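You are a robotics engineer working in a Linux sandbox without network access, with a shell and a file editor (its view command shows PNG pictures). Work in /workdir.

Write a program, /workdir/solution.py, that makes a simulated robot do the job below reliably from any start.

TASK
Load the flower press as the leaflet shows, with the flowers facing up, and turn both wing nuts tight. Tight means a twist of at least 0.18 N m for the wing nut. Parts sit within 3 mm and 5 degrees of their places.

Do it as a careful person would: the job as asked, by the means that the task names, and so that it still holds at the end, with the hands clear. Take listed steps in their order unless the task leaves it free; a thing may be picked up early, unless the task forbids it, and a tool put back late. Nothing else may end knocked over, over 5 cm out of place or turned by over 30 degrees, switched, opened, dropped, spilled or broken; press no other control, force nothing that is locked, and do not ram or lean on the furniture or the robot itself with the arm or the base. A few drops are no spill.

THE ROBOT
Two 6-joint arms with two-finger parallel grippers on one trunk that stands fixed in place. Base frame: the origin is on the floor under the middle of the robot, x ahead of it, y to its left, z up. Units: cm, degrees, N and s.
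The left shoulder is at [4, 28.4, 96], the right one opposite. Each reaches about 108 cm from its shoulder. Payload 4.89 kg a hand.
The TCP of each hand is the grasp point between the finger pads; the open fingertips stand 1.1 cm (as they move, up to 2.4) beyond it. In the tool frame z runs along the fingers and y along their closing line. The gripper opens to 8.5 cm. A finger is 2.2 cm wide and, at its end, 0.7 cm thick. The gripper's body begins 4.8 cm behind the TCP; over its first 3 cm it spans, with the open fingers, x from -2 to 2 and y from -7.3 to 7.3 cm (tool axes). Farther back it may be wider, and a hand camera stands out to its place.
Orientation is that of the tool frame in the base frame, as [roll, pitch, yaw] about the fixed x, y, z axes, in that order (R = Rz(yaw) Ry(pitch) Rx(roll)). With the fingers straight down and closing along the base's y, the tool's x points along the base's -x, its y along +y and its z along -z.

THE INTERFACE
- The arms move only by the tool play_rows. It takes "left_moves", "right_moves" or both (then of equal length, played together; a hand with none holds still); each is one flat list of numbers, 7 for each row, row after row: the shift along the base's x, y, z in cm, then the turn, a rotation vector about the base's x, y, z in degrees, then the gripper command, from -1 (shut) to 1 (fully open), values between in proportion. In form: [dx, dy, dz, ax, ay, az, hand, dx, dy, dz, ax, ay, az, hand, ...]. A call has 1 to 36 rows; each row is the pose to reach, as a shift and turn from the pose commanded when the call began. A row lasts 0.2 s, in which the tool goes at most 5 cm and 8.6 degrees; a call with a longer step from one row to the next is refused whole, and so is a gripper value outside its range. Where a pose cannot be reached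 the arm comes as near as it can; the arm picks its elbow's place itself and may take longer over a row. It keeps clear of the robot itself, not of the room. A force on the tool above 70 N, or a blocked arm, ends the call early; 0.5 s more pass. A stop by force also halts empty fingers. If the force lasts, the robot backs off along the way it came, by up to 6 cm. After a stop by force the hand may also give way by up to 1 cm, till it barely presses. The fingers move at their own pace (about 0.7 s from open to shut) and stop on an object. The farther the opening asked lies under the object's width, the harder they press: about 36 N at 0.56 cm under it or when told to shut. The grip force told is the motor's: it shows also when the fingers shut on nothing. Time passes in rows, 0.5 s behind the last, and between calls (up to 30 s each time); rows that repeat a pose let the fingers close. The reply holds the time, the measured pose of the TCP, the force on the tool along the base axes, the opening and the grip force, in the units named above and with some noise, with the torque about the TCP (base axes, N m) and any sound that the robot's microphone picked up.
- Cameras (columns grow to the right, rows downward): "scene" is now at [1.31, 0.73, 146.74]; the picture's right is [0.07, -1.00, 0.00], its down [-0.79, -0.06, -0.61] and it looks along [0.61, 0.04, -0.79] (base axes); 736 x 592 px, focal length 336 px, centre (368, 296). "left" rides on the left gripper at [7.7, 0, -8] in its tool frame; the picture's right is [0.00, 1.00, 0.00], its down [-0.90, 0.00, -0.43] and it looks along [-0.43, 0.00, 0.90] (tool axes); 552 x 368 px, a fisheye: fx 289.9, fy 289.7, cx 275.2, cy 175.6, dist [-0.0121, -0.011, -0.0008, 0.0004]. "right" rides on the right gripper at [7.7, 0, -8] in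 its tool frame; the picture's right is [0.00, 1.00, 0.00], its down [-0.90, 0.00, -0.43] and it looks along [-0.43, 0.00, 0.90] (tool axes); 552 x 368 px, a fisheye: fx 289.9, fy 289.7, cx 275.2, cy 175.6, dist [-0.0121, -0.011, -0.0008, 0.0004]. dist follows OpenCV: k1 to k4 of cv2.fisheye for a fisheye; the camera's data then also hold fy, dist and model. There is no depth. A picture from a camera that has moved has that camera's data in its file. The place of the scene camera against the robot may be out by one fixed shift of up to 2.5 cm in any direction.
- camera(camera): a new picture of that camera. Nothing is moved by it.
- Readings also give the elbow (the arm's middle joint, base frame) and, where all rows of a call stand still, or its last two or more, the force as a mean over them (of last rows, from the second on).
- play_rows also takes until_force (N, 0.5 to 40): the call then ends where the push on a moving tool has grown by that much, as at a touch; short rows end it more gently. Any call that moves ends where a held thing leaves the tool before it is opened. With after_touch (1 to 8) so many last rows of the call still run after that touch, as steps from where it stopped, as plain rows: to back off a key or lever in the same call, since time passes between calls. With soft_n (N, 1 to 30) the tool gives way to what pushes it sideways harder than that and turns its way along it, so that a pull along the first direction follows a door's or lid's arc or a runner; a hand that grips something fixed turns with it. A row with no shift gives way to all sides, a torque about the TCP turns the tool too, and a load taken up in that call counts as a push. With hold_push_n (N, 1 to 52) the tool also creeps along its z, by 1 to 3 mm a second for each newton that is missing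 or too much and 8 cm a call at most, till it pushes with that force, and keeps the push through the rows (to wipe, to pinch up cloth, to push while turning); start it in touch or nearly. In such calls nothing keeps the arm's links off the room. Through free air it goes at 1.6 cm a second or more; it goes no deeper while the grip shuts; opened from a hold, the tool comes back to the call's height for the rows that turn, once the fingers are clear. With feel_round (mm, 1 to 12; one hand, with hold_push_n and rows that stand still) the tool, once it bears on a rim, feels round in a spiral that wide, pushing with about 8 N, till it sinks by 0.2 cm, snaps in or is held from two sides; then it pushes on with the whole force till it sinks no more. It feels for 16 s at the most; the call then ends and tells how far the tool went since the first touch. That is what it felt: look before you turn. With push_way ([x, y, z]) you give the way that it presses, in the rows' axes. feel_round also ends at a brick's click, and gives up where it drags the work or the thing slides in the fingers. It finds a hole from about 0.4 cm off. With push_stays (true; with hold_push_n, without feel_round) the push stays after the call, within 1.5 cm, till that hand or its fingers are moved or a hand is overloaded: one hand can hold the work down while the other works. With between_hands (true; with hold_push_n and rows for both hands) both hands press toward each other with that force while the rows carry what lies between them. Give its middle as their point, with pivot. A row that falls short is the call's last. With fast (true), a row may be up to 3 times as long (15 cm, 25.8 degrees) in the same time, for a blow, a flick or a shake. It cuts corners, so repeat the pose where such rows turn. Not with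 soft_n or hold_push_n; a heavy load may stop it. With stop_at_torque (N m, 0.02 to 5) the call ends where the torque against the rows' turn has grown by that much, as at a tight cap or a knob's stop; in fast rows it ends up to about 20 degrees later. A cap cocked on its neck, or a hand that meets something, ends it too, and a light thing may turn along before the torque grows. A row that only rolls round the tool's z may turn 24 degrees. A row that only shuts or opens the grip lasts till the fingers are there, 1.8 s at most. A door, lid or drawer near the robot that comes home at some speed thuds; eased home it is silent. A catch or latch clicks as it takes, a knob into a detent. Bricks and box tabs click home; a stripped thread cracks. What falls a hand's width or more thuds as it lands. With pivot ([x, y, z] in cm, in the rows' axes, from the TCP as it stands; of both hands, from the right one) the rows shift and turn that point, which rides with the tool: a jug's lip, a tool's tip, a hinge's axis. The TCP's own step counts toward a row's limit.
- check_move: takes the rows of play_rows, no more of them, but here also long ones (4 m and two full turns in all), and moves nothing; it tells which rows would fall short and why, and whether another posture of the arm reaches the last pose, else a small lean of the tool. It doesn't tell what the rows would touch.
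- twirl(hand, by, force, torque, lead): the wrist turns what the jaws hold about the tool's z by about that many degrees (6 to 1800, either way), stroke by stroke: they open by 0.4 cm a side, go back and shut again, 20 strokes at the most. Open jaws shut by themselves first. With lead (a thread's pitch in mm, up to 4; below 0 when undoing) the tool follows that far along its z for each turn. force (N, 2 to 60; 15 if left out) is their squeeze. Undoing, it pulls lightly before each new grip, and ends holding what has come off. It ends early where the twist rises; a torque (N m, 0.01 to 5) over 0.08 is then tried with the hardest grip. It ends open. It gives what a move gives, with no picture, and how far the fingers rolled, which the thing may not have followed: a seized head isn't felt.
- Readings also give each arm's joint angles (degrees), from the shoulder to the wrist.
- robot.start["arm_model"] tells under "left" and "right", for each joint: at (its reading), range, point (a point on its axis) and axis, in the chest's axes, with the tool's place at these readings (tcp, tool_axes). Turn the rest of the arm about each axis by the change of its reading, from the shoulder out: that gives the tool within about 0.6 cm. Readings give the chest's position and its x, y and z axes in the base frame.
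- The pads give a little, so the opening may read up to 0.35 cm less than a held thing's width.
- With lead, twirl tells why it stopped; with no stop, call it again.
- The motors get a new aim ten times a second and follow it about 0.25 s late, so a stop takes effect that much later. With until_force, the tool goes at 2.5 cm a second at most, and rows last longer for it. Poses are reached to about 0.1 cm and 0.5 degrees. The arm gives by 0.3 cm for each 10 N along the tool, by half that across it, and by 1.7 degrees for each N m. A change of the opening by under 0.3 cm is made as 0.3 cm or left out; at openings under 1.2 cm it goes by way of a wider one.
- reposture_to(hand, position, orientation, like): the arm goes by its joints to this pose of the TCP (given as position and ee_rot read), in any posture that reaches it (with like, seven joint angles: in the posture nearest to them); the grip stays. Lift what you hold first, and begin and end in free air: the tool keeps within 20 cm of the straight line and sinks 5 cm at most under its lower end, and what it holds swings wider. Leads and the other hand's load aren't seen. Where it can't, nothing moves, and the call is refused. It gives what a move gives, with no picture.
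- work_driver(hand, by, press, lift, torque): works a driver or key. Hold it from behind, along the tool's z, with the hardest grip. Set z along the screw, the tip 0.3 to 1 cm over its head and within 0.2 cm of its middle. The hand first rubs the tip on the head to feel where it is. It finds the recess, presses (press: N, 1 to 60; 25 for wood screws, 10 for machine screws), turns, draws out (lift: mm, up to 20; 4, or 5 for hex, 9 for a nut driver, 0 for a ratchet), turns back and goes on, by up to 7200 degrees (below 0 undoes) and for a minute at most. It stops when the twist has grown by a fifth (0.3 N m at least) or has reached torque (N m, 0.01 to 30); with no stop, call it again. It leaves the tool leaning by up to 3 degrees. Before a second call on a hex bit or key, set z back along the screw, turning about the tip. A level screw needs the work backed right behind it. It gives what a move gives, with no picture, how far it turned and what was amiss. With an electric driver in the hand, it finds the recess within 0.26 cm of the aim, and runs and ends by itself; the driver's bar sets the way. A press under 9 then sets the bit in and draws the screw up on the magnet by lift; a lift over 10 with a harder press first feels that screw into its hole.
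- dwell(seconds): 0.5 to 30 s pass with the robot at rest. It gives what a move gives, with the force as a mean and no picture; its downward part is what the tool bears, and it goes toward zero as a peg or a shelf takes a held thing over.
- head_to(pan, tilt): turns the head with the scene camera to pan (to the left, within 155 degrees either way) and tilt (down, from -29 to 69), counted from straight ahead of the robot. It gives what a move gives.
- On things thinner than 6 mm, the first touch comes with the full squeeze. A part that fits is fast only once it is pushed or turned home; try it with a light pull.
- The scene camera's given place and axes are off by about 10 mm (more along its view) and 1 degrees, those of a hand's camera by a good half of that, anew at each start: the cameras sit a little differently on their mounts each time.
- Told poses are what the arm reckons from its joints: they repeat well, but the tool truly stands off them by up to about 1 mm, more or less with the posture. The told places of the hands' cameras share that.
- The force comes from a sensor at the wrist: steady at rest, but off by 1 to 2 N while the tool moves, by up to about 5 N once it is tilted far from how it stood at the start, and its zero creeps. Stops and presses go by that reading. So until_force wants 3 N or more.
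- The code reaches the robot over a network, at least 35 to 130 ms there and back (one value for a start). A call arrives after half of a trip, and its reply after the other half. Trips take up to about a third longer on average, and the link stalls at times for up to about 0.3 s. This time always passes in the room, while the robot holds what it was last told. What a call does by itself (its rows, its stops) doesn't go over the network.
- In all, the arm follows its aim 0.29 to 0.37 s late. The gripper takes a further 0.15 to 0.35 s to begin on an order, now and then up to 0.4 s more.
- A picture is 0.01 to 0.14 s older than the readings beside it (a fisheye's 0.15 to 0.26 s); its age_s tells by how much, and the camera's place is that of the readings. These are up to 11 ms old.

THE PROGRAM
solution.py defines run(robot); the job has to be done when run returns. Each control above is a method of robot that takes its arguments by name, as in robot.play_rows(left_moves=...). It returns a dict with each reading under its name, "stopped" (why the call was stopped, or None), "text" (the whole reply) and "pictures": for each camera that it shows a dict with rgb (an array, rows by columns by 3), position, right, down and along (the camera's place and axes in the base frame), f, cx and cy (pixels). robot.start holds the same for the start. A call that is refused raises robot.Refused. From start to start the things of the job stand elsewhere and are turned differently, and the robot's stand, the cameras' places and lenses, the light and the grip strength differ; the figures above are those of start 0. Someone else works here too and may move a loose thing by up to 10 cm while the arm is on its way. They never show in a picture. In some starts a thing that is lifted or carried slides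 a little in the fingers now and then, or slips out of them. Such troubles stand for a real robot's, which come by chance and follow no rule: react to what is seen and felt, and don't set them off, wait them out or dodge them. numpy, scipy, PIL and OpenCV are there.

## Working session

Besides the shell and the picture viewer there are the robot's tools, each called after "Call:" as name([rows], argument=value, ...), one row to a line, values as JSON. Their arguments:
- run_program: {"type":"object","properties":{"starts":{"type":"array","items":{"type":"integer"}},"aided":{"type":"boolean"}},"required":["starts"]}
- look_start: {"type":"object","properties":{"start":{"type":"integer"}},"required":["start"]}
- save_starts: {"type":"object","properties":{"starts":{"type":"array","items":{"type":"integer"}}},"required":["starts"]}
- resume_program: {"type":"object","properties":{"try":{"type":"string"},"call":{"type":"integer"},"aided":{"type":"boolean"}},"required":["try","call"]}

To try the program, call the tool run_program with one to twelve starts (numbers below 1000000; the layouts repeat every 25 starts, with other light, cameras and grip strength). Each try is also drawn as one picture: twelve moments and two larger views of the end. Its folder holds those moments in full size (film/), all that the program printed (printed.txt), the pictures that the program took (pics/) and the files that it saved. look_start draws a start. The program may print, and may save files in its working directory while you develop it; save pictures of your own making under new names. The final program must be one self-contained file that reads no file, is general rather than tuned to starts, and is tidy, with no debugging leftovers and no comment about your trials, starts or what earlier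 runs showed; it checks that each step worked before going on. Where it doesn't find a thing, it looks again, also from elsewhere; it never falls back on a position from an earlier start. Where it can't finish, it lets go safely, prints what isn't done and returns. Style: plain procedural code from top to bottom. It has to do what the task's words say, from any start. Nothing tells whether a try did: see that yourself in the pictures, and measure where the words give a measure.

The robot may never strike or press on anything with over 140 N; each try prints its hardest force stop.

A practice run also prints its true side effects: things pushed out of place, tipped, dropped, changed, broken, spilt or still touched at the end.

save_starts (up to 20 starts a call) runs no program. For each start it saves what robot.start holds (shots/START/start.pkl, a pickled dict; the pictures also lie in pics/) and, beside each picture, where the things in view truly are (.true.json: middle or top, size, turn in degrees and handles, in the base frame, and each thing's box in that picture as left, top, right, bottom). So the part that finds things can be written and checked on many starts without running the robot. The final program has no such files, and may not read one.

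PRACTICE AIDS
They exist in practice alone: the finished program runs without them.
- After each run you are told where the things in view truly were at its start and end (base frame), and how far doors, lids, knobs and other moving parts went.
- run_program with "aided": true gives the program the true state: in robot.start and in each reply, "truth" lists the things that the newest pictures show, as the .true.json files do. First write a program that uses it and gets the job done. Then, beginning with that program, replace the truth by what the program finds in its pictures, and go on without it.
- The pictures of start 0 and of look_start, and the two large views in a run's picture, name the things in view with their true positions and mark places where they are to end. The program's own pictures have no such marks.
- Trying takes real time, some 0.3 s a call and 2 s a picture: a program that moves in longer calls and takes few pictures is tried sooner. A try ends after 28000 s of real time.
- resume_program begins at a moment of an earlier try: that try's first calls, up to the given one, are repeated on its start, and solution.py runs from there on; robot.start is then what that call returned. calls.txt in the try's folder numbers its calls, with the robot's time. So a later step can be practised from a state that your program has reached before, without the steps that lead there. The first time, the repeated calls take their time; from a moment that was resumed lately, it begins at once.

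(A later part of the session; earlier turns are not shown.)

```bash
cd /workdir; ls; wc -l src/*.py; cat build.sh; cat src/a_head.py src/b_arms.py
```

```text
__pycache__
build.sh
cal1.py
cal18.npy
cam0.py
col.py
col0.pkl
col1.pkl
crop.py
dry.py
e1.py
e2.py
ed.py
exp.py
exp2.py
final.py
geo1.py
geo2.py
kin0.py
leaf.py
lib0.py
lib1.py
lib2.py
m.png
m2.png
m3.png
mleft.png
mont.py
mounts.pkl
mright.png
o1.txt
o2.txt
pics
recal.py
resume.py
runs
shots
show.py
solution.py
src
src_v1
src_v2
src_v3
start0
t1.py
t_a.py
t_b.py
t_b2.py
t_b3.py
t_c.py
t_dry.py
t_find.py
t_g.py
t_m.py
t_n.py
t_n2.py
t_o.py
t_plan.py
t_s.py
t_t.py
t_w.py
tab.py
x_drop.py
x_feel.py
x_flat.py
x_flat2.py
x_last.py
  169 src/a_head.py
  265 src/b_arms.py
  281 src/c_vision.py
  114 src/d_small.py
   85 src/dev.py
  193 src/e_survey.py
  188 src/f_grip.py
  183 src/g_layers.py
  134 src/h_washers.py
  248 src/i_nuts.py
   65 src/z_run.py
 1925 total
#!/bin/bash
# build.sh [final] [extra]
cd /workdir; cat src/[a-z]_*.py > final.py
if [ "$1" = final ]; then cp final.py solution.py; else cat final.py src/dev.py $1 > solution.py; fi
python -m pyflakes final.py 2>/dev/null; python -m py_compile solution.py; wc -l final.py
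"""Loads the flower press as its leaflet shows and turns both wing nuts tight.

Lengths are in cm, angles in degrees. A pose is a 4 x 4 matrix in the base frame.
A part's frame stands in the middle of its underside, with x along its length.
"""
from contextlib import suppress
from itertools import product
from types import SimpleNamespace

import cv2
import numpy as np
from numpy.linalg import inv, norm
from scipy.optimize import minimize
from scipy.spatial.transform import Rotation

HANDS = ("left", "right")
X, Y, Z = np.eye(3)

# The kit. The leaflet's order of layers, from the base up.
ORDER = ("pink", "plain", "blue", "plain", "yellow", "plain", "plate")
BOARD = np.array([76.0, 34.0])
RAIL, RAIL_X = np.array([0.8, 4.4, 1.0]), 5.5
BASE = np.array([19.8, 8.0, 1.8])
BOLT_X, BOLT_TOP, BOLT_RADIUS, HOLE_RADIUS = 8.0, 6.3, 0.29, 0.37
BLOTTER = np.array([19.0, 5.4, 0.4])
PLATE = np.array([19.0, 5.4, 1.2])
WASHER = np.array([2.2, 2.2, 0.2])
NUT, PITCH = np.array([3.6, 1.5, 1.9]), 0.1
HUB_RADIUS, HUB_FLATS, HUB_HEIGHT = 0.75, 1.39, 0.9
WING = np.array([(0.7, 0.25), (1.6, 0.75), (1.8, 1.4), (1.45, 1.87), (1.05, 1.8), (0.6, 0.9)])
WING_THICK, WING_WIDTH = 0.28, 1.0
SIDES = (-1, 1)

# The twist to tighten to, in N m: well above the 0.18 asked, and below what would turn the whole press.
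TIGHT = 0.35

# Each layer's log red/green and green/blue, and how far its print stands out from them.
LOOKS = {"plain": (0.03, 0.02, 0.0), "pink": (0.28, -0.11, 0.85), "blue": (-0.15, -0.14, 0.6),
         "yellow": (0.09, 0.61, 0.7), "plate": (0.34, 0.30, 0.15)}

# The hand, in the tool frame.
CAMERA = np.array([7.7, 0.0, -8.0])
HAND_BALLS = np.array([(0, 4.6, -6.3, 2.4), (0, -4.6, -6.3, 2.4), (0, 0, -9.5, 4.0), (0, 0, -15, 4.5),
                       (0, 0, -24, 6.5), (7.9, 0, -9.0, 2.6), (5.0, 0, -11.0, 2.0)])
FULL_OPEN = 8.5
GIVE = 0.03  # cm for each newton along the tool

# What the program knows as it goes.
W = SimpleNamespace()


class Trouble(Exception):
    """A step did not work out."""


# ---------------------------------------------------------------- geometry

def shift(vector):
    pose = np.eye(4)
    pose[:3, 3] = vector
    return pose


def twist(vector):
    """The turn given by a rotation vector."""
    pose = np.eye(4)
    pose[:3, :3] = cv2.Rodrigues(np.radians(np.asarray(vector, float)))[0]
    return pose


def nudge(six):
    return shift(six[:3]) @ twist(six[3:6])


def turn_of(pose):
    return Rotation.from_matrix(pose[:3, :3]).as_rotvec(degrees=True)


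def place(pose):
    return pose[:3, 3]


def axes(pose):
    return shift(-place(pose)) @ pose


def carried(pose, points):
    return np.asarray(points, float) @ pose[:3, :3].T + place(pose)


def yaw_of(pose):
    return np.degrees(np.arctan2(pose[1, 0], pose[0, 0]))


def tilt_of(pose):
    """The angle between a pose's z axis and the vertical."""
    return np.degrees(np.arccos(min(1.0, abs(pose[2, 2]))))


def level(position, yaw=0.0):
    return shift(position) @ twist(Z * yaw)


def down(yaw, tilt=0.0, lean=0.0):
    """Fingers down, camera looking toward yaw; tilt points them forward, lean to the side."""
    return twist(Z * yaw) @ twist(-Y * tilt) @ twist(X * lean) @ twist(Y * 180)


def sind(angle):
    return np.sin(np.radians(angle))


def cosd(angle):
    return np.cos(np.radians(angle))


def ring(count):
    angles = np.arange(count) * 360 / count
    return np.stack([cosd(angles), sind(angles), 0 * angles], -1)


def about(point, angle):
    """The turn about the vertical through a point."""
    return level(point, angle) @ shift(-np.asarray(point))


def cheapest(options):
    return min(options, key=lambda option: option[0])


def size_of(kind):
    return {"plate": PLATE, "washer": WASHER, "nut": NUT}.get(kind, BLOTTER)


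def nut_pieces():
    """The corners of the nut's eight-sided hub and of its two wings."""
    hub = np.vstack([HUB_RADIUS * ring(8), HUB_RADIUS * ring(8) + Z * HUB_HEIGHT])
    return [hub] + [np.array([(side * x, y * WING_THICK / 2, z) for x, z in WING for y in SIDES]) for side in SIDES]


def shape_of(kind):
    """Points that span a part."""
    if kind == "nut":
        return np.vstack(nut_pieces())
    return np.array(list(product(np.linspace(-0.5, 0.5, 9), (-0.5, 0, 0.5), (0, 1)))) * size_of(kind)


def box(pose, size):
    """A box standing on a pose, as its middle pose and half sizes."""
    return pose @ shift(Z * size[2] / 2), np.asarray(size, float) / 2


def gaps(points, boxes):
    """Each point's distance to the nearest box."""
    local = [np.abs((points - place(pose)) @ pose[:3, :3]) - half for pose, half in boxes]
    return norm(np.maximum(local, 0), axis=-1).min(0)


def screened(eye, sights, boxes):
    """Whether each sight line, from the eye to eye + sight, runs through a box."""
    hit = np.zeros(sights.shape[:-1], bool)
    for pose, half in boxes:
        start, step = (eye - place(pose)) @ pose[:3, :3], sights @ pose[:3, :3] + 1e-9
        one, other = (-half - start) / step, (half - start) / step
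        enter, leave = np.minimum(one, other).max(-1), np.maximum(one, other).min(-1)
        hit |= (enter < leave) & (enter < 1) & (leave > 0)
    return hit


# ---------------------------------------------------------------- the arms

def learn_arm(hand):
    model = W.robot.start["arm_model"][hand]
    points, across = np.array(model["point"]), np.array(model["axis"][1])
    to_tool, tool_z = np.array(model["tcp"]) - points[5], np.array(model["tool_axes"])[:, 2]
    return SimpleNamespace(
        side=1 if hand == "left" else -1,
        root=np.array(W.robot.start["chest position"]) + points[0],
        upper=norm(np.cross(points[3] - points[1], across)),
        fore=norm(np.cross(points[4] - points[3], across)),
        aside=abs((points[5] - points[0]) @ across),
        link=norm(np.cross(to_tool, tool_z)), hand=to_tool @ tool_z,
        limits=np.array(model["range"])[[0, 1, 3, 4, 5, 6]])


def other(hand):
    return HANDS[1 - HANDS.index(hand)]


def posture(hand, pose):
    """The six joint angles for a pose and the place of the forearm's end, or None."""
    arm, along = W.arm[hand], pose[:3, 2]
    wrist = place(pose) - arm.hand * along - arm.root
    radius = norm(wrist[:2])
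    if radius < arm.aside + 1:
        return None
    swing = np.arctan2(wrist[1], wrist[0]) + arm.side * np.arcsin(arm.aside / radius)
    out = np.array([np.cos(swing), np.sin(swing), 0])
    across = np.array([-out[1], out[0], 0])
    link = ((along @ out) * Z - along[2] * out) / (np.hypot(along @ out, along[2]) + 1e-9)
    end = wrist - arm.link * link
    far, high = end @ out, end[2]
    bend = (far ** 2 + high ** 2 - arm.upper ** 2 - arm.fore ** 2) / (2 * arm.upper * arm.fore)
    if abs(bend) > 1:
        return None
    elbow = np.arccos(bend)
    shoulder = np.arctan2(far, high) - np.arctan2(arm.fore * np.sin(elbow), arm.upper + arm.fore * bend)
    angles = [-arm.side * swing, shoulder, elbow, shoulder + elbow + np.arctan2(link[2], link @ out),
              np.arccos(-arm.side * across @ along),
              np.arctan2(-arm.side * link @ pose[:3, 1], -link @ pose[:3, 0])]
    return np.degrees(angles), arm.root + end


def tip(width):
    """How far the fingertips stand beyond the TCP at an opening."""
    return 1.1 + 0.935 * (np.sqrt(5.715 ** 2 - (width / 2 - 0.49) ** 2) - 4.30)


def fingers(width):
    """Points on the fingers and their links at an opening, in the tool frame."""
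    profile = ((1.1, 0.0, 0.0), (1.1, 0.7, 0.0), (1.1, 1.1, 1.2), (1.1, 1.4, 2.6), (1.9, 3.0, 4.6))
    return np.array([(along * half, side * (width / 2 + out), tip(width) - back)
                     for (half, out, back), along, side in product(profile, (-1, 0, 1), SIDES)])


def load(hand):
    """Points on what a hand holds, in the tool frame."""
    if W.held is None or hand != W.worker:
        return np.zeros((0, 3))
    return carried(W.held.grip, shape_of(W.held.kind))


def strain(hand, pose, margin=1.0):
    """Zero for an easy pose, more near the arm's limits, infinite where it can't or mustn't go."""
    found = posture(hand, pose)
    if found is None:
        return np.inf
    angles, forearm_end = found
    limits = W.arm[hand].limits
    spare = np.minimum(angles - limits[:, 0], limits[:, 1] - angles)
    balls = np.vstack([carried(pose, HAND_BALLS[:, :3]), forearm_end])
    room = (gaps(balls, W.obstacles) - np.append(HAND_BALLS[:, 3], 7.0)).min()
    apart = norm((balls - W.arm[other(hand)].root)[:, :2], axis=1).min()
    elbow_in = sind(angles[0]) * sind(min(angles[1], 0))
    leeway = min(spare.min() - 2, (spare[2] - 5) / 2, (angles[1] + 36) / 4, (0.35 - elbow_in) / 0.04, (apart - 35) / 3)
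    if leeway < margin or room < 0.2 + 0.3 * max(margin, 0):
        return np.inf
    return (max(0, 28 - spare[2]) / 10 + max(0, 12 - spare[5]) / 10 + max(0, abs(angles[0]) - 55) / 15
            + max(0, 2.5 - room) + max(0, 50 - apart) / 6)


def strain_at(hand, pose, rise=7.0):
    """The strain of working at a pose and of coming down to it."""
    return strain(hand, pose) + strain(hand, shift(Z * rise) @ pose)


def wrist_cost(hand, pose):
    """Prefers the middle of the wrist's range."""
    found = posture(hand, pose)
    return np.inf if found is None else abs(found[0][5]) / 300


def swing_and_yaw(pose):
    axis = np.cross(-Z, pose[:3, 2])
    swing = axis / (norm(axis) + 1e-12) * np.degrees(np.arctan2(norm(axis), -pose[2, 2]))
    return swing, yaw_of(twist(-swing) @ pose @ twist(Y * 180))


def line(start, goal, step=4.0, long_way=False):
    """The rows of a straight move, turning the short or the long way round."""
    (swing0, yaw0), (swing1, yaw1) = swing_and_yaw(start), swing_and_yaw(goal)
    spin = (yaw1 - yaw0 + 180) % 360 - 180
    spin -= np.copysign(360, spin) * long_way
    path = place(goal) - place(start)
    count = int(max(norm(path) / step, (abs(spin) + norm(swing1 - swing0)) / 8)) + 1
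    return [shift(place(start) + f * path) @ twist(swing0 + f * (swing1 - swing0)) @ down(yaw0 + f * spin)
            for f in np.arange(1, count + 1) / count]


def passable(hand, rows, parts, margin):
    """Whether the arm can follow the rows and keep the given points of the hand clear."""
    points = np.array([carried(row, parts) for row in rows])
    points = np.vstack([points, (points[1:] + points[:-1]) / 2]).reshape(-1, 3)
    if gaps(points, W.obstacles).min() < 1.0 or any(np.isinf(strain(hand, row, margin)) for row in rows):
        return False
    wrists = [posture(hand, row)[0][5] for row in rows]
    return np.abs(np.diff(wrists)).max(initial=0) < 90


def crossing(hand, start, goal, parts, margin):
    """Rows that go up, across and down to a pose, or None; a long way leads over all that may stand on the board."""
    far = norm((place(goal) - place(start))[:2]) > 14
    for height in W.top + np.roll([0, 6, 10, 13, 17, 22, 30, 38], -2 * far):
        one, two = (shift(Z * max(0, height - end[2, 3])) @ end for end in (start, goal))
        for long_way in (False, True):
            across = line(one, two, long_way=long_way)
            if passable(hand, [one] + across, parts, margin):
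                return line(start, one) + across + line(two, goal)
    return None


def yaw_ahead(hand, target):
    return np.degrees(np.arctan2(*(target - W.arm[hand].root)[1::-1]))


def route(hand, goal, width):
    """Rows to a pose, straight across or else by way of easy poses nearer to the shoulder."""
    start = W.aim[hand]
    parts = np.vstack([fingers(width), fingers(W.width[hand]), load(hand)])
    hubs = [level(W.arm[hand].root, yaw_ahead(hand, place(end))) @ shift((50, 0, 6)) @ down(0) for end in (start, goal)]
    for margin, stops in product((0, -4), ([], hubs[:1], hubs[1:], hubs)):
        poses = [start, *stops, goal]
        legs = [crossing(hand, one, two, parts, margin) for one, two in zip(poses, poses[1:])]
        if all(legs):
            return sum(legs, [])
    raise Trouble(f"the {hand} arm has no way there")


def measured(hand):
    pose = shift(W.reply[hand + "_position"])
    pose[:3, :3] = Rotation.from_euler("xyz", W.reply[hand + "_ee_rot"], degrees=True).as_matrix()
    return pose


def opening(hand):
    return W.reply[hand + "_gripper_width"]


def play(hand, rows, width=None, rest=2, **options):
    """Leads the hand through the rows. True where a touch or twist that was asked for ended it."""
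    if width is not None:
        W.width[hand] = width
    grip = np.clip(2 * W.width[hand] / FULL_OPEN - 1, -1, 1)
    rows = rows + rows[-1:] * rest
    while rows:
        start, numbers, count = W.aim[hand], [], 0
        for row in rows[:36]:
            spin = turn_of(row @ inv(start))
            if norm(spin) > 160:
                break
            numbers += [*(place(row) - place(start)), *spin, grip]
            count += 1
        try:
            W.reply = W.robot.play_rows(**{hand + "_moves": [float(n) for n in numbers]}, **options)
        except W.robot.Refused as refusal:
            raise Trouble(f"a move was refused: {refusal}") from None
        W.aim[hand], rows = rows[count - 1], rows[count:]
        if "hold_push_n" in options:
            creep = Z * (measured(hand)[2, 3] - GIVE * options["hold_push_n"] - W.aim[hand][2, 3])
            W.aim[hand], *rows = [shift(creep) @ row for row in [W.aim[hand]] + rows]
        stopped, short = W.reply["stopped"], "out of reach" in W.reply["text"]
        if stopped or short:
            W.aim[hand] = measured(hand)
            if stopped and "asked" in stopped:
                return True
            raise Trouble(stopped or f"the {hand} arm fell short")
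    return False


def move(hand, goal, width=None, step=4.0, **options):
    return play(hand, line(W.aim[hand], goal, step), width, **options)


def lift(hand, height, **options):
    return move(hand, shift(Z * height) @ W.aim[hand], **options)


def set_opening(hand, width):
    play(hand, [W.aim[hand]], width, rest=3)


def settle(hand, goal):
    """Moves to a pose in free air and takes out what the arm is off by."""
    move(hand, goal)
    for _ in range(3):
        now = measured(hand)
        miss, spin = place(goal) - place(now), turn_of(goal @ inv(now))
        if np.abs(miss).max() < 0.06 and abs(spin[2]) < 0.25 and norm(spin) < 0.8:
            break
        gain = 1.0 if norm(miss) > 0.2 else 0.7
        W.aim[hand] = shift(place(goal) - gain * miss) @ twist(-gain * spin) @ axes(goal)
        move(hand, goal)


def park(hand):
    home = shift(W.arm[hand].root + (38, 22 * W.arm[hand].side, 20)) @ down(40 * W.arm[hand].side)
    if norm(place(W.aim[hand]) - place(home)) > 1:
        play(hand, route(hand, home, W.width[hand]))


def travel(hand, goal, width=None):
    """Takes the hand to a pose in free air, with the other arm out of the way."""
    park(other(hand))
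    W.worker = hand
    if norm(place(measured(hand)) - place(W.aim[hand])) > 0.25:
        W.aim[hand] = measured(hand)
    play(hand, route(hand, goal, W.width[hand] if width is None else width), width)


def loose(*kinds):
    return [thing for thing in W.loose if thing.kind in kinds]


def forget(thing):
    W.loose = [one for one in W.loose if one is not thing]
    survey_obstacles()


def stack_height():
    return BASE[2] + sum(size_of(kind)[2] for kind in W.stack)


def bolt(side, height):
    """The point on a bolt's axis at a height above the board."""
    return carried(W.base, (side * BOLT_X, 0, height))


def things_on_board(but=None):
    """Boxes for the press, the racks' rails, the washers' pegs and the loose parts."""
    boxes = [box(W.base, BASE), box(W.base, (*BLOTTER[:2], stack_height()))]
    boxes += [box(shift(bolt(side, 0)), (0.6, 0.6, BOLT_TOP)) for side in SIDES]
    boxes += [box(shift(bolt(side, BOLT_TOP - 1)), (NUT[0], NUT[0], NUT[2] + 1)) for side in W.nuts]
    boxes += [box(rack @ shift((side * RAIL_X, 0, -RAIL[2])), RAIL) for rack in W.racks for side in SIDES]
    boxes += [box(shift(peg), (1.2, 1.2, 1.2)) for peg in W.pegs]
    return boxes + [box(thing.pose, size_of(thing.kind)) for thing in W.loose if thing is not but]


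def survey_obstacles():
    """What the arms keep clear of: the table, the leaflet and basket behind the board, and what is on it."""
    slope = W.board @ shift((0, 19.3, -1)) @ twist(-X * 28.5)
    W.obstacles = [box(W.board @ shift(-Z * 20), (300, 300, 20)), box(slope @ shift(Y * 20), (110, 40, 32)),
                   box(W.board @ shift(Y * 49), (110, 40, 38))] + things_on_board()
```

```bash
cd /workdir; cat src/f_grip.py src/h_washers.py
```

```text
# ---------------------------------------------------------------- taking and placing

def holding(hand, width, tolerance=0.3):
    return abs(opening(hand) - width) < tolerance and W.reply[hand + "_gripper_force"] > 4


def underside(thing):
    return carried(thing.pose, shape_of(thing.kind))[:, 2].min()


def grip_cost(hand, thing, grasp, spread, rise=7.0):
    """How hard a grasp is for the arm, how tight for the open fingers, and whether it has failed before."""
    cost = strain_at(hand, grasp, rise)
    if np.isinf(cost):
        return cost
    standing = [(pose, half) for pose, half in things_on_board(but=thing)
                if pose[2, 3] + np.abs(pose[2, :3]) @ half > underside(thing) + 0.3]
    points = np.vstack([carried(grasp @ shift(-Z * back), fingers(spread)) for back in (0, 1.5, 3)])
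    room = gaps(points, standing).min() if standing else 1.0
    failed = sum(norm(place(grasp) - place(one)) < 1 and norm(turn_of(inv(one) @ grasp)) < 12 for one in W.missed)
    return cost + 3 * failed + 3 * max(0, 0.7 - room) if room > 0.15 else np.inf


def take(hand, thing, grasp, spread, width, approach=Z):
    """Comes in on a thing along a direction, feeling for what it lies on; grips it, checks that and lifts it."""
    W.spread = spread
    W.missed.append(grasp)
    travel(hand, shift(approach * 3) @ grasp, spread)
    settle(hand, shift(approach * 1.5) @ grasp)
    advance, clear = (tip(width) - tip(spread)) * -(grasp[:3, 2] @ approach), 0.0
    if move(hand, shift(-approach * (advance + 0.2)) @ grasp, step=0.15, until_force=4):
        clear = max(0.0, (place(measured(hand)) - place(grasp)) @ approach + advance + 0.02)
        if clear > advance + 0.8:
            raise Trouble(f"the fingers met something on the way to the {thing.kind}")
    settle(hand, shift(approach * clear) @ grasp)
    set_opening(hand, max(0.0, width - 0.8))
    if not holding(hand, width):
        raise Trouble(f"the fingers did not get hold of the {thing.kind}")
    W.missed.pop()
    short = place(inv(measured(hand)) @ grasp) * (1, 0, 1)
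    thing.grip, thing.width, W.held = shift(short) @ inv(grasp) @ thing.pose, width, thing
    forget(thing)
    lift(hand, 3)
    if not holding(hand, width):
        raise Trouble(f"the {thing.kind} has slipped out")


def let_go(hand, retreat=Z * 4):
    """Opens the hand and draws it back; what it held is a loose part again."""
    if W.held is not None:
        W.held.pose = measured(hand) @ W.held.grip
        W.loose.append(W.held)
        W.held = None
        survey_obstacles()
    set_opening(hand, max(W.spread, W.width[hand]))
    move(hand, shift(retreat) @ W.aim[hand])


def lower_onto(hand, goal, floor):
    """Lowers the held thing to its goal, or till the fingertips are just over the floor beside it."""
    pose = goal @ inv(W.held.grip)
    lowest = carried(pose, fingers(opening(hand)))[:, 2].min()
    if move(hand, shift(Z * max(0.03, floor + 0.12 - lowest)) @ pose, step=0.3, until_force=8):
        lift(hand, 0.1)


def free_places(kind, attitudes, but=None):
    """Clear places on the board for a part in the given attitudes, cheap where they are near the press's front."""
    wanted = np.array([np.clip(carried(inv(W.board), place(W.base))[0], -8, 8), -8, 0])
    spots = carried(W.board, list(product(np.arange(-33, 34, 3), np.arange(-12, 13, 3), [0])))
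    clear = gaps(spots, things_on_board(but))
    places = []
    for spot, room in zip(spots[clear > 3.5], clear[clear > 3.5]):
        cost = norm(carried(inv(W.board), spot) - wanted) / 12 + max(0, 7 - room) / 3
        places += [(cost, shift(spot - Z * carried(attitude, shape_of(kind))[:, 2].min()) @ attitude)
                   for attitude in attitudes]
    return sorted(places, key=lambda option: option[0])


def best_place(hand, thing, grip, places, spread):
    """The cheapest of the places that the hand can bring a thing to with a grip; a nut has to be taken up there again."""
    best = np.inf, None
    for cost, pose in places:
        there = SimpleNamespace(kind=thing.kind, pose=pose)
        if cost < best[0]:
            cost += grip_cost(hand, there, pose @ inv(grip), spread, 5)
        if cost < best[0] and thing.kind == "nut":
            there.pose = level(place(pose), yaw_of(pose)) if tilt_of(pose) < 45 else pose
            cost += cheapest(hub_grasps(there) if tilt_of(pose) < 45 else wing_grasps(there))[0] / 2
        best = cheapest([best, (cost, pose)])
    return best


def empty_racks():
    return [rack @ twist(Z * way) for rack, way in product(W.racks, (0, 180))
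            if all(norm(place(rack) - place(card.pose)) > 7.5 for card in loose(*ORDER))]


def set_down(hand, goal=None, retreat=Z * 4):
    """Puts the held thing down at a goal, else a layer on an empty rack and a small part on a free place."""
    thing = W.held
    if goal is None:
        attitudes = [twist(Z * yaw) @ axes(measured(hand) @ thing.grip) for yaw in range(0, 360, 30)]
        places = [(0, rack) for rack in empty_racks()] if thing.kind in ORDER else free_places(thing.kind, attitudes)
        _, goal = best_place(hand, thing, thing.grip, places, W.spread)
        if goal is None:
            raise Trouble(f"there is no place to put the {thing.kind} down")
    travel(hand, shift(Z * 2) @ goal @ inv(thing.grip))
    settle(hand, shift(Z * 1.2) @ goal @ inv(thing.grip))
    lower_onto(hand, goal, W.top)
    let_go(hand, retreat)


def press_flat(hand, point):
    """Pushes a part that hangs cocked down to a point, with room for a bolt between the fingers; True if it goes."""
    gap = 1.0
    _, pose = cheapest((strain_at(hand, pose) + wrist_cost(hand, pose), pose)
                       for pose in (shift(point + Z * tip(gap)) @ down(yaw) for yaw in range(0, 360, 30)))
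    travel(hand, shift(Z * 3) @ pose, gap)
    settle(hand, shift(Z * 2) @ pose)
    move(hand, shift(-Z * 0.3) @ pose, step=0.15, until_force=12)
    left = measured(hand)[2, 3] - pose[2, 3]
    lift(hand, 4)
    return abs(left) < 0.25


# ---------------------------------------------------------------- aiming at the press

def measure_base(hand, view):
    """Updates the base's pose from a picture; if it has been moved, finds it and says so."""
    pose, share = base_near(view, W.base)
    off = norm((place(pose) - place(W.base))[:2])
    W.astray = share < (0.5 if off < 0.25 else 0.7)
    moved = W.astray or off > 0.5
    if not W.astray:
        note_base(pose)
    elif W.held is not None and W.held.kind in ORDER:
        raise Trouble("the press is not at its place")
    else:
        search_base(hand)
    return moved


def sight_base(hand):
    """Measures the base from close above, across its length so that a held layer leaves its ends in sight."""
    for _ in range(3):
        yaws = sorted(yaw_of(W.base) + np.array([90, -90]), key=lambda yaw: -cosd(yaw - swing_and_yaw(W.aim[hand])[1]))
        view = look_at(hand, place(W.base) + Z * BASE[2], 17, yaws, ahead=13)
        if not measure_base(hand, view):
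            return view
    raise Trouble("the press does not stay in its place")


def check_grip(view):
    """Measures where the held thing sits now; it may have slid or swung between the pads."""
    thing = W.held
    if not holding(view.hand, thing.width):
        raise Trouble(f"the {thing.kind} has slipped out")
    pads = Z * (tip(thing.width) - 0.3)
    guesses = [view.tool @ shift(pads + X * slide) @ twist(Y * pitch) @ shift(-pads) @ thing.grip for pitch, slide in
               ((0, 0), (5, 0), (-5, 0), (0, 0.5), (0, -0.5), (11, 0), (-11, 0), (18, 0), (-18, 0))]
    if thing.kind == "nut":
        pose, share = nut_in_hand(view, guesses[0])
    elif thing.kind == "washer":
        pose, share = best_fit([view], guesses[:1] + guesses[3:5], washer_outline, (0.5, 0.05, 0.02, 0.05, 0.3, 0.01),
                               reaches=(0.3, 0.2, 0.1), needed=16)
    else:
        pose, share = best_fit([view], guesses, card_outline(thing.kind), (0.5, 0.2, 0.3, 0.1, 4, 1),
                               reaches=(0.4, 0.25, 0.12))
    if share > 0.6:
        thing.grip = inv(view.tool) @ pose
    elif thing.kind in ORDER:
        raise Trouble(f"the held {thing.kind} layer can't be made out")


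def line_up(hand, seat):
    """Brings the held thing to a pose given in the base's frame, after a fresh look at both."""
    check_grip(sight_base(hand))
    over = W.base @ seat @ inv(W.held.grip)
    travel(hand, shift(Z * 1.5) @ over)
    settle(hand, over)


def tries_round(step):
    """Offsets to try one after the other: none, twice, then rings around."""
    return np.vstack([np.zeros((2, 3)), step * ring(4)[[0, 2, 1, 3]], 1.8 * step * ring(8)[1::2]])


# ---------------------------------------------------------------- the washers

WASHER_SPREAD, WASHER_FLATS = 3.2, 2.05


def note_small(view, centre):
    """Adds the washers and nuts that a picture shows around a point, unless they are known or already fitted."""
    for kind, spots_in, fitted in (("washer", washer_spots, W.washers), ("nut", nut_spots, W.nuts)):
        for spot in spots_in(view, centre * (1, 1, 0) + Z * (W.top + 0.7), 24):
            x, y, _ = carried(inv(W.board), spot)
            taken = [bolt(side, BOLT_TOP) for side in fitted] + [place(one.pose) for one in loose(kind)]
            sight = (spot - place(view.pose)) / norm(spot - place(view.pose))
            if (abs(x) < BOARD[0] / 2 + 8 and -BOARD[1] / 2 - 8 < y < BOARD[1] / 2 + 3
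                    and all(norm(np.cross(point - spot, sight)) > 2.5 for point in taken)):
                W.loose.append(SimpleNamespace(kind=kind, pose=shift(spot - Z * size_of(kind)[2] / 2), lost=False))
    survey_obstacles()


def find_small(kind):
    """A loose washer or nut; looks where one was lost, then over the board from more and more sides."""
    def doubts(thing):
        return sum(norm((place(thing.pose) - dud)[:2]) < 2 for dud in W.duds)

    lost = [place(thing.pose) for thing in loose(kind) if thing.lost]
    W.loose = [thing for thing in W.loose if not (thing.lost and thing.kind == kind)]
    spots = [(14, -8, 0), (-14, -8, 0), (0, 10, 0), (28, 8, 0), (-28, 8, 0), (28, -12, 0), (-28, -12, 0)]
    for count, target in enumerate(lost + list(carried(W.board, spots))):
        if count >= len(lost) and any(doubts(thing) < 2 for thing in loose(kind)):
            break
        hand = nearer_hand(target)
        with suppress(Trouble):
            note_small(look_at(hand, target, 28, yaws_from(hand) + 45, FULL_OPEN), target)
    if not loose(kind):
        raise Trouble(f"no loose {kind} is in sight")
    return min(loose(kind), key=lambda thing: 100 * doubts(thing) + norm(place(thing.pose) - place(W.aim[W.worker])))


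def give_up_on(thing):
    """A thing is not at its place: it has to be searched for."""
    W.duds.append(place(thing.pose))
    thing.lost = True
    return False


def sight_washer(hand, washer, yaw):
    """Measures a washer from two sides; False if it is not near its place."""
    views = look_round(hand, place(washer.pose), yaw, (90, 0))
    guesses = [washer.pose]
    centre = pinpoint(views, washer_spots, place(washer.pose))
    guesses += [] if centre is None else [shift(centre)]
    pose, share = best_fit(views, guesses, washer_outline, (1, 1, 1, 4, 4, 0.01), reaches=(0.4, 0.25, 0.12))
    if share < 0.7:
        return give_up_on(washer)
    washer.pose = pose if tilt_of(pose) > 8 else shift(place(pose))
    survey_obstacles()
    return True


def washer_grip(tilt):
    """The tool's pose in a washer's frame for a grip across it; tilted fingers take it with their lower corner."""
    corner = np.clip(tilt / 20, -1, 1)
    return shift(Z * (0.12 * abs(corner) - 0.42)) @ down(0, tilt) @ shift((-1.1 * corner, 0, -tip(WASHER_FLATS)))


def plan_washer(washer, side):
    """The best way to bring a washer onto a bolt: cost, hand, the grip's heading and tilt, the heading at the bolt.

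    Fingers that point back let the camera see the washer from above, and only they can pinch one that lies flat.
    """
    best = np.inf, None, None, None, None
    seat = W.base @ shift((side * BOLT_X, 0, stack_height()))
    tilts = (-35, -45, -26, 0, 26) if on_peg(washer) else (-45, -55, -35, 35, -26)
    for (rank, tilt), hand in product(enumerate(tilts), HANDS):
        cost = rank + 0.3 * (hand != W.worker)
        if cost < best[0]:
            here = cheapest((grip_cost(hand, washer, washer.pose @ twist(Z * yaw) @ washer_grip(tilt), WASHER_SPREAD, 4)
                             + wrist_cost(hand, washer.pose @ twist(Z * yaw) @ washer_grip(tilt)), yaw)
                            for yaw in yaw_of(W.board) - yaw_of(washer.pose) + np.arange(22.5, 360, 45))
            there = cheapest((strain_at(hand, seat @ twist(Z * yaw) @ washer_grip(tilt)) + abs(cosd(yaw)), yaw)
                             for yaw in range(0, 360, 30))
            best = cheapest([best, (cost + here[0] + there[0], hand, here[1], tilt, there[1])])
    return best


def on_peg(washer):
    return 0.5 < washer.pose[2, 3] - W.top < 1.2 and tilt_of(washer.pose) < 8


def thread_washer(hand, side, yaw):
    """Lets the held washer down over a bolt."""
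    for aside in tries_round(0.16):
        line_up(hand, level(aside + (side * BOLT_X, 0, BOLT_TOP + 0.4), yaw))
        tips = carried(W.aim[hand], fingers(WASHER_FLATS))[:, 2].min()
        lift(hand, W.top + stack_height() + 0.06 - tips, step=0.06, until_force=4)
        if (measured(hand) @ W.held.grip)[2, 3] < W.top + BOLT_TOP - 0.27:
            let_go(hand)
            return
        lift(hand, 2.5, step=1.0)
    raise Trouble("the washer misses the bolt")


def fit_washer(side):
    """One go at putting a washer on a bolt; False if it has to be tried again."""
    washer = find_small("washer")
    cost, hand, yaw, _, _ = plan_washer(washer, side)
    if np.isinf(cost):
        hand, yaw = nearer_hand(place(washer.pose)), 0
    if not sight_washer(hand, washer, yaw):
        return False
    if norm((place(washer.pose) - bolt(side, 0))[:2]) > 0.45:
        cost, hand, yaw, tilt, yaw_there = plan_washer(washer, side)
        if np.isinf(cost):
            give_up_on(washer)
            raise Trouble("the washer is out of reach")
        washer.pose = washer.pose @ twist(Z * yaw)
        take(hand, washer, washer.pose @ washer_grip(tilt), WASHER_SPREAD, WASHER_FLATS)
        if on_peg(washer):
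            W.pegs.append(place(washer.pose) * (1, 1, 0) + Z * W.top)
        thread_washer(hand, side, yaw_there)
        washer.pose = shift(bolt(side, stack_height()))
        if not sight_washer(hand, washer, swing_and_yaw(W.aim[hand])[1] - 90):
            return False
    off = place(washer.pose) - bolt(side, stack_height())
    if norm(off[:2]) > 0.45:
        return False
    if abs(off[2]) > 0.3 or tilt_of(washer.pose) > 16:
        press_flat(hand, bolt(side, stack_height() + WASHER[2]))
        washer.pose = shift(bolt(side, stack_height()))
        return False
    W.washers.append(side)
    forget(washer)
    return True
```

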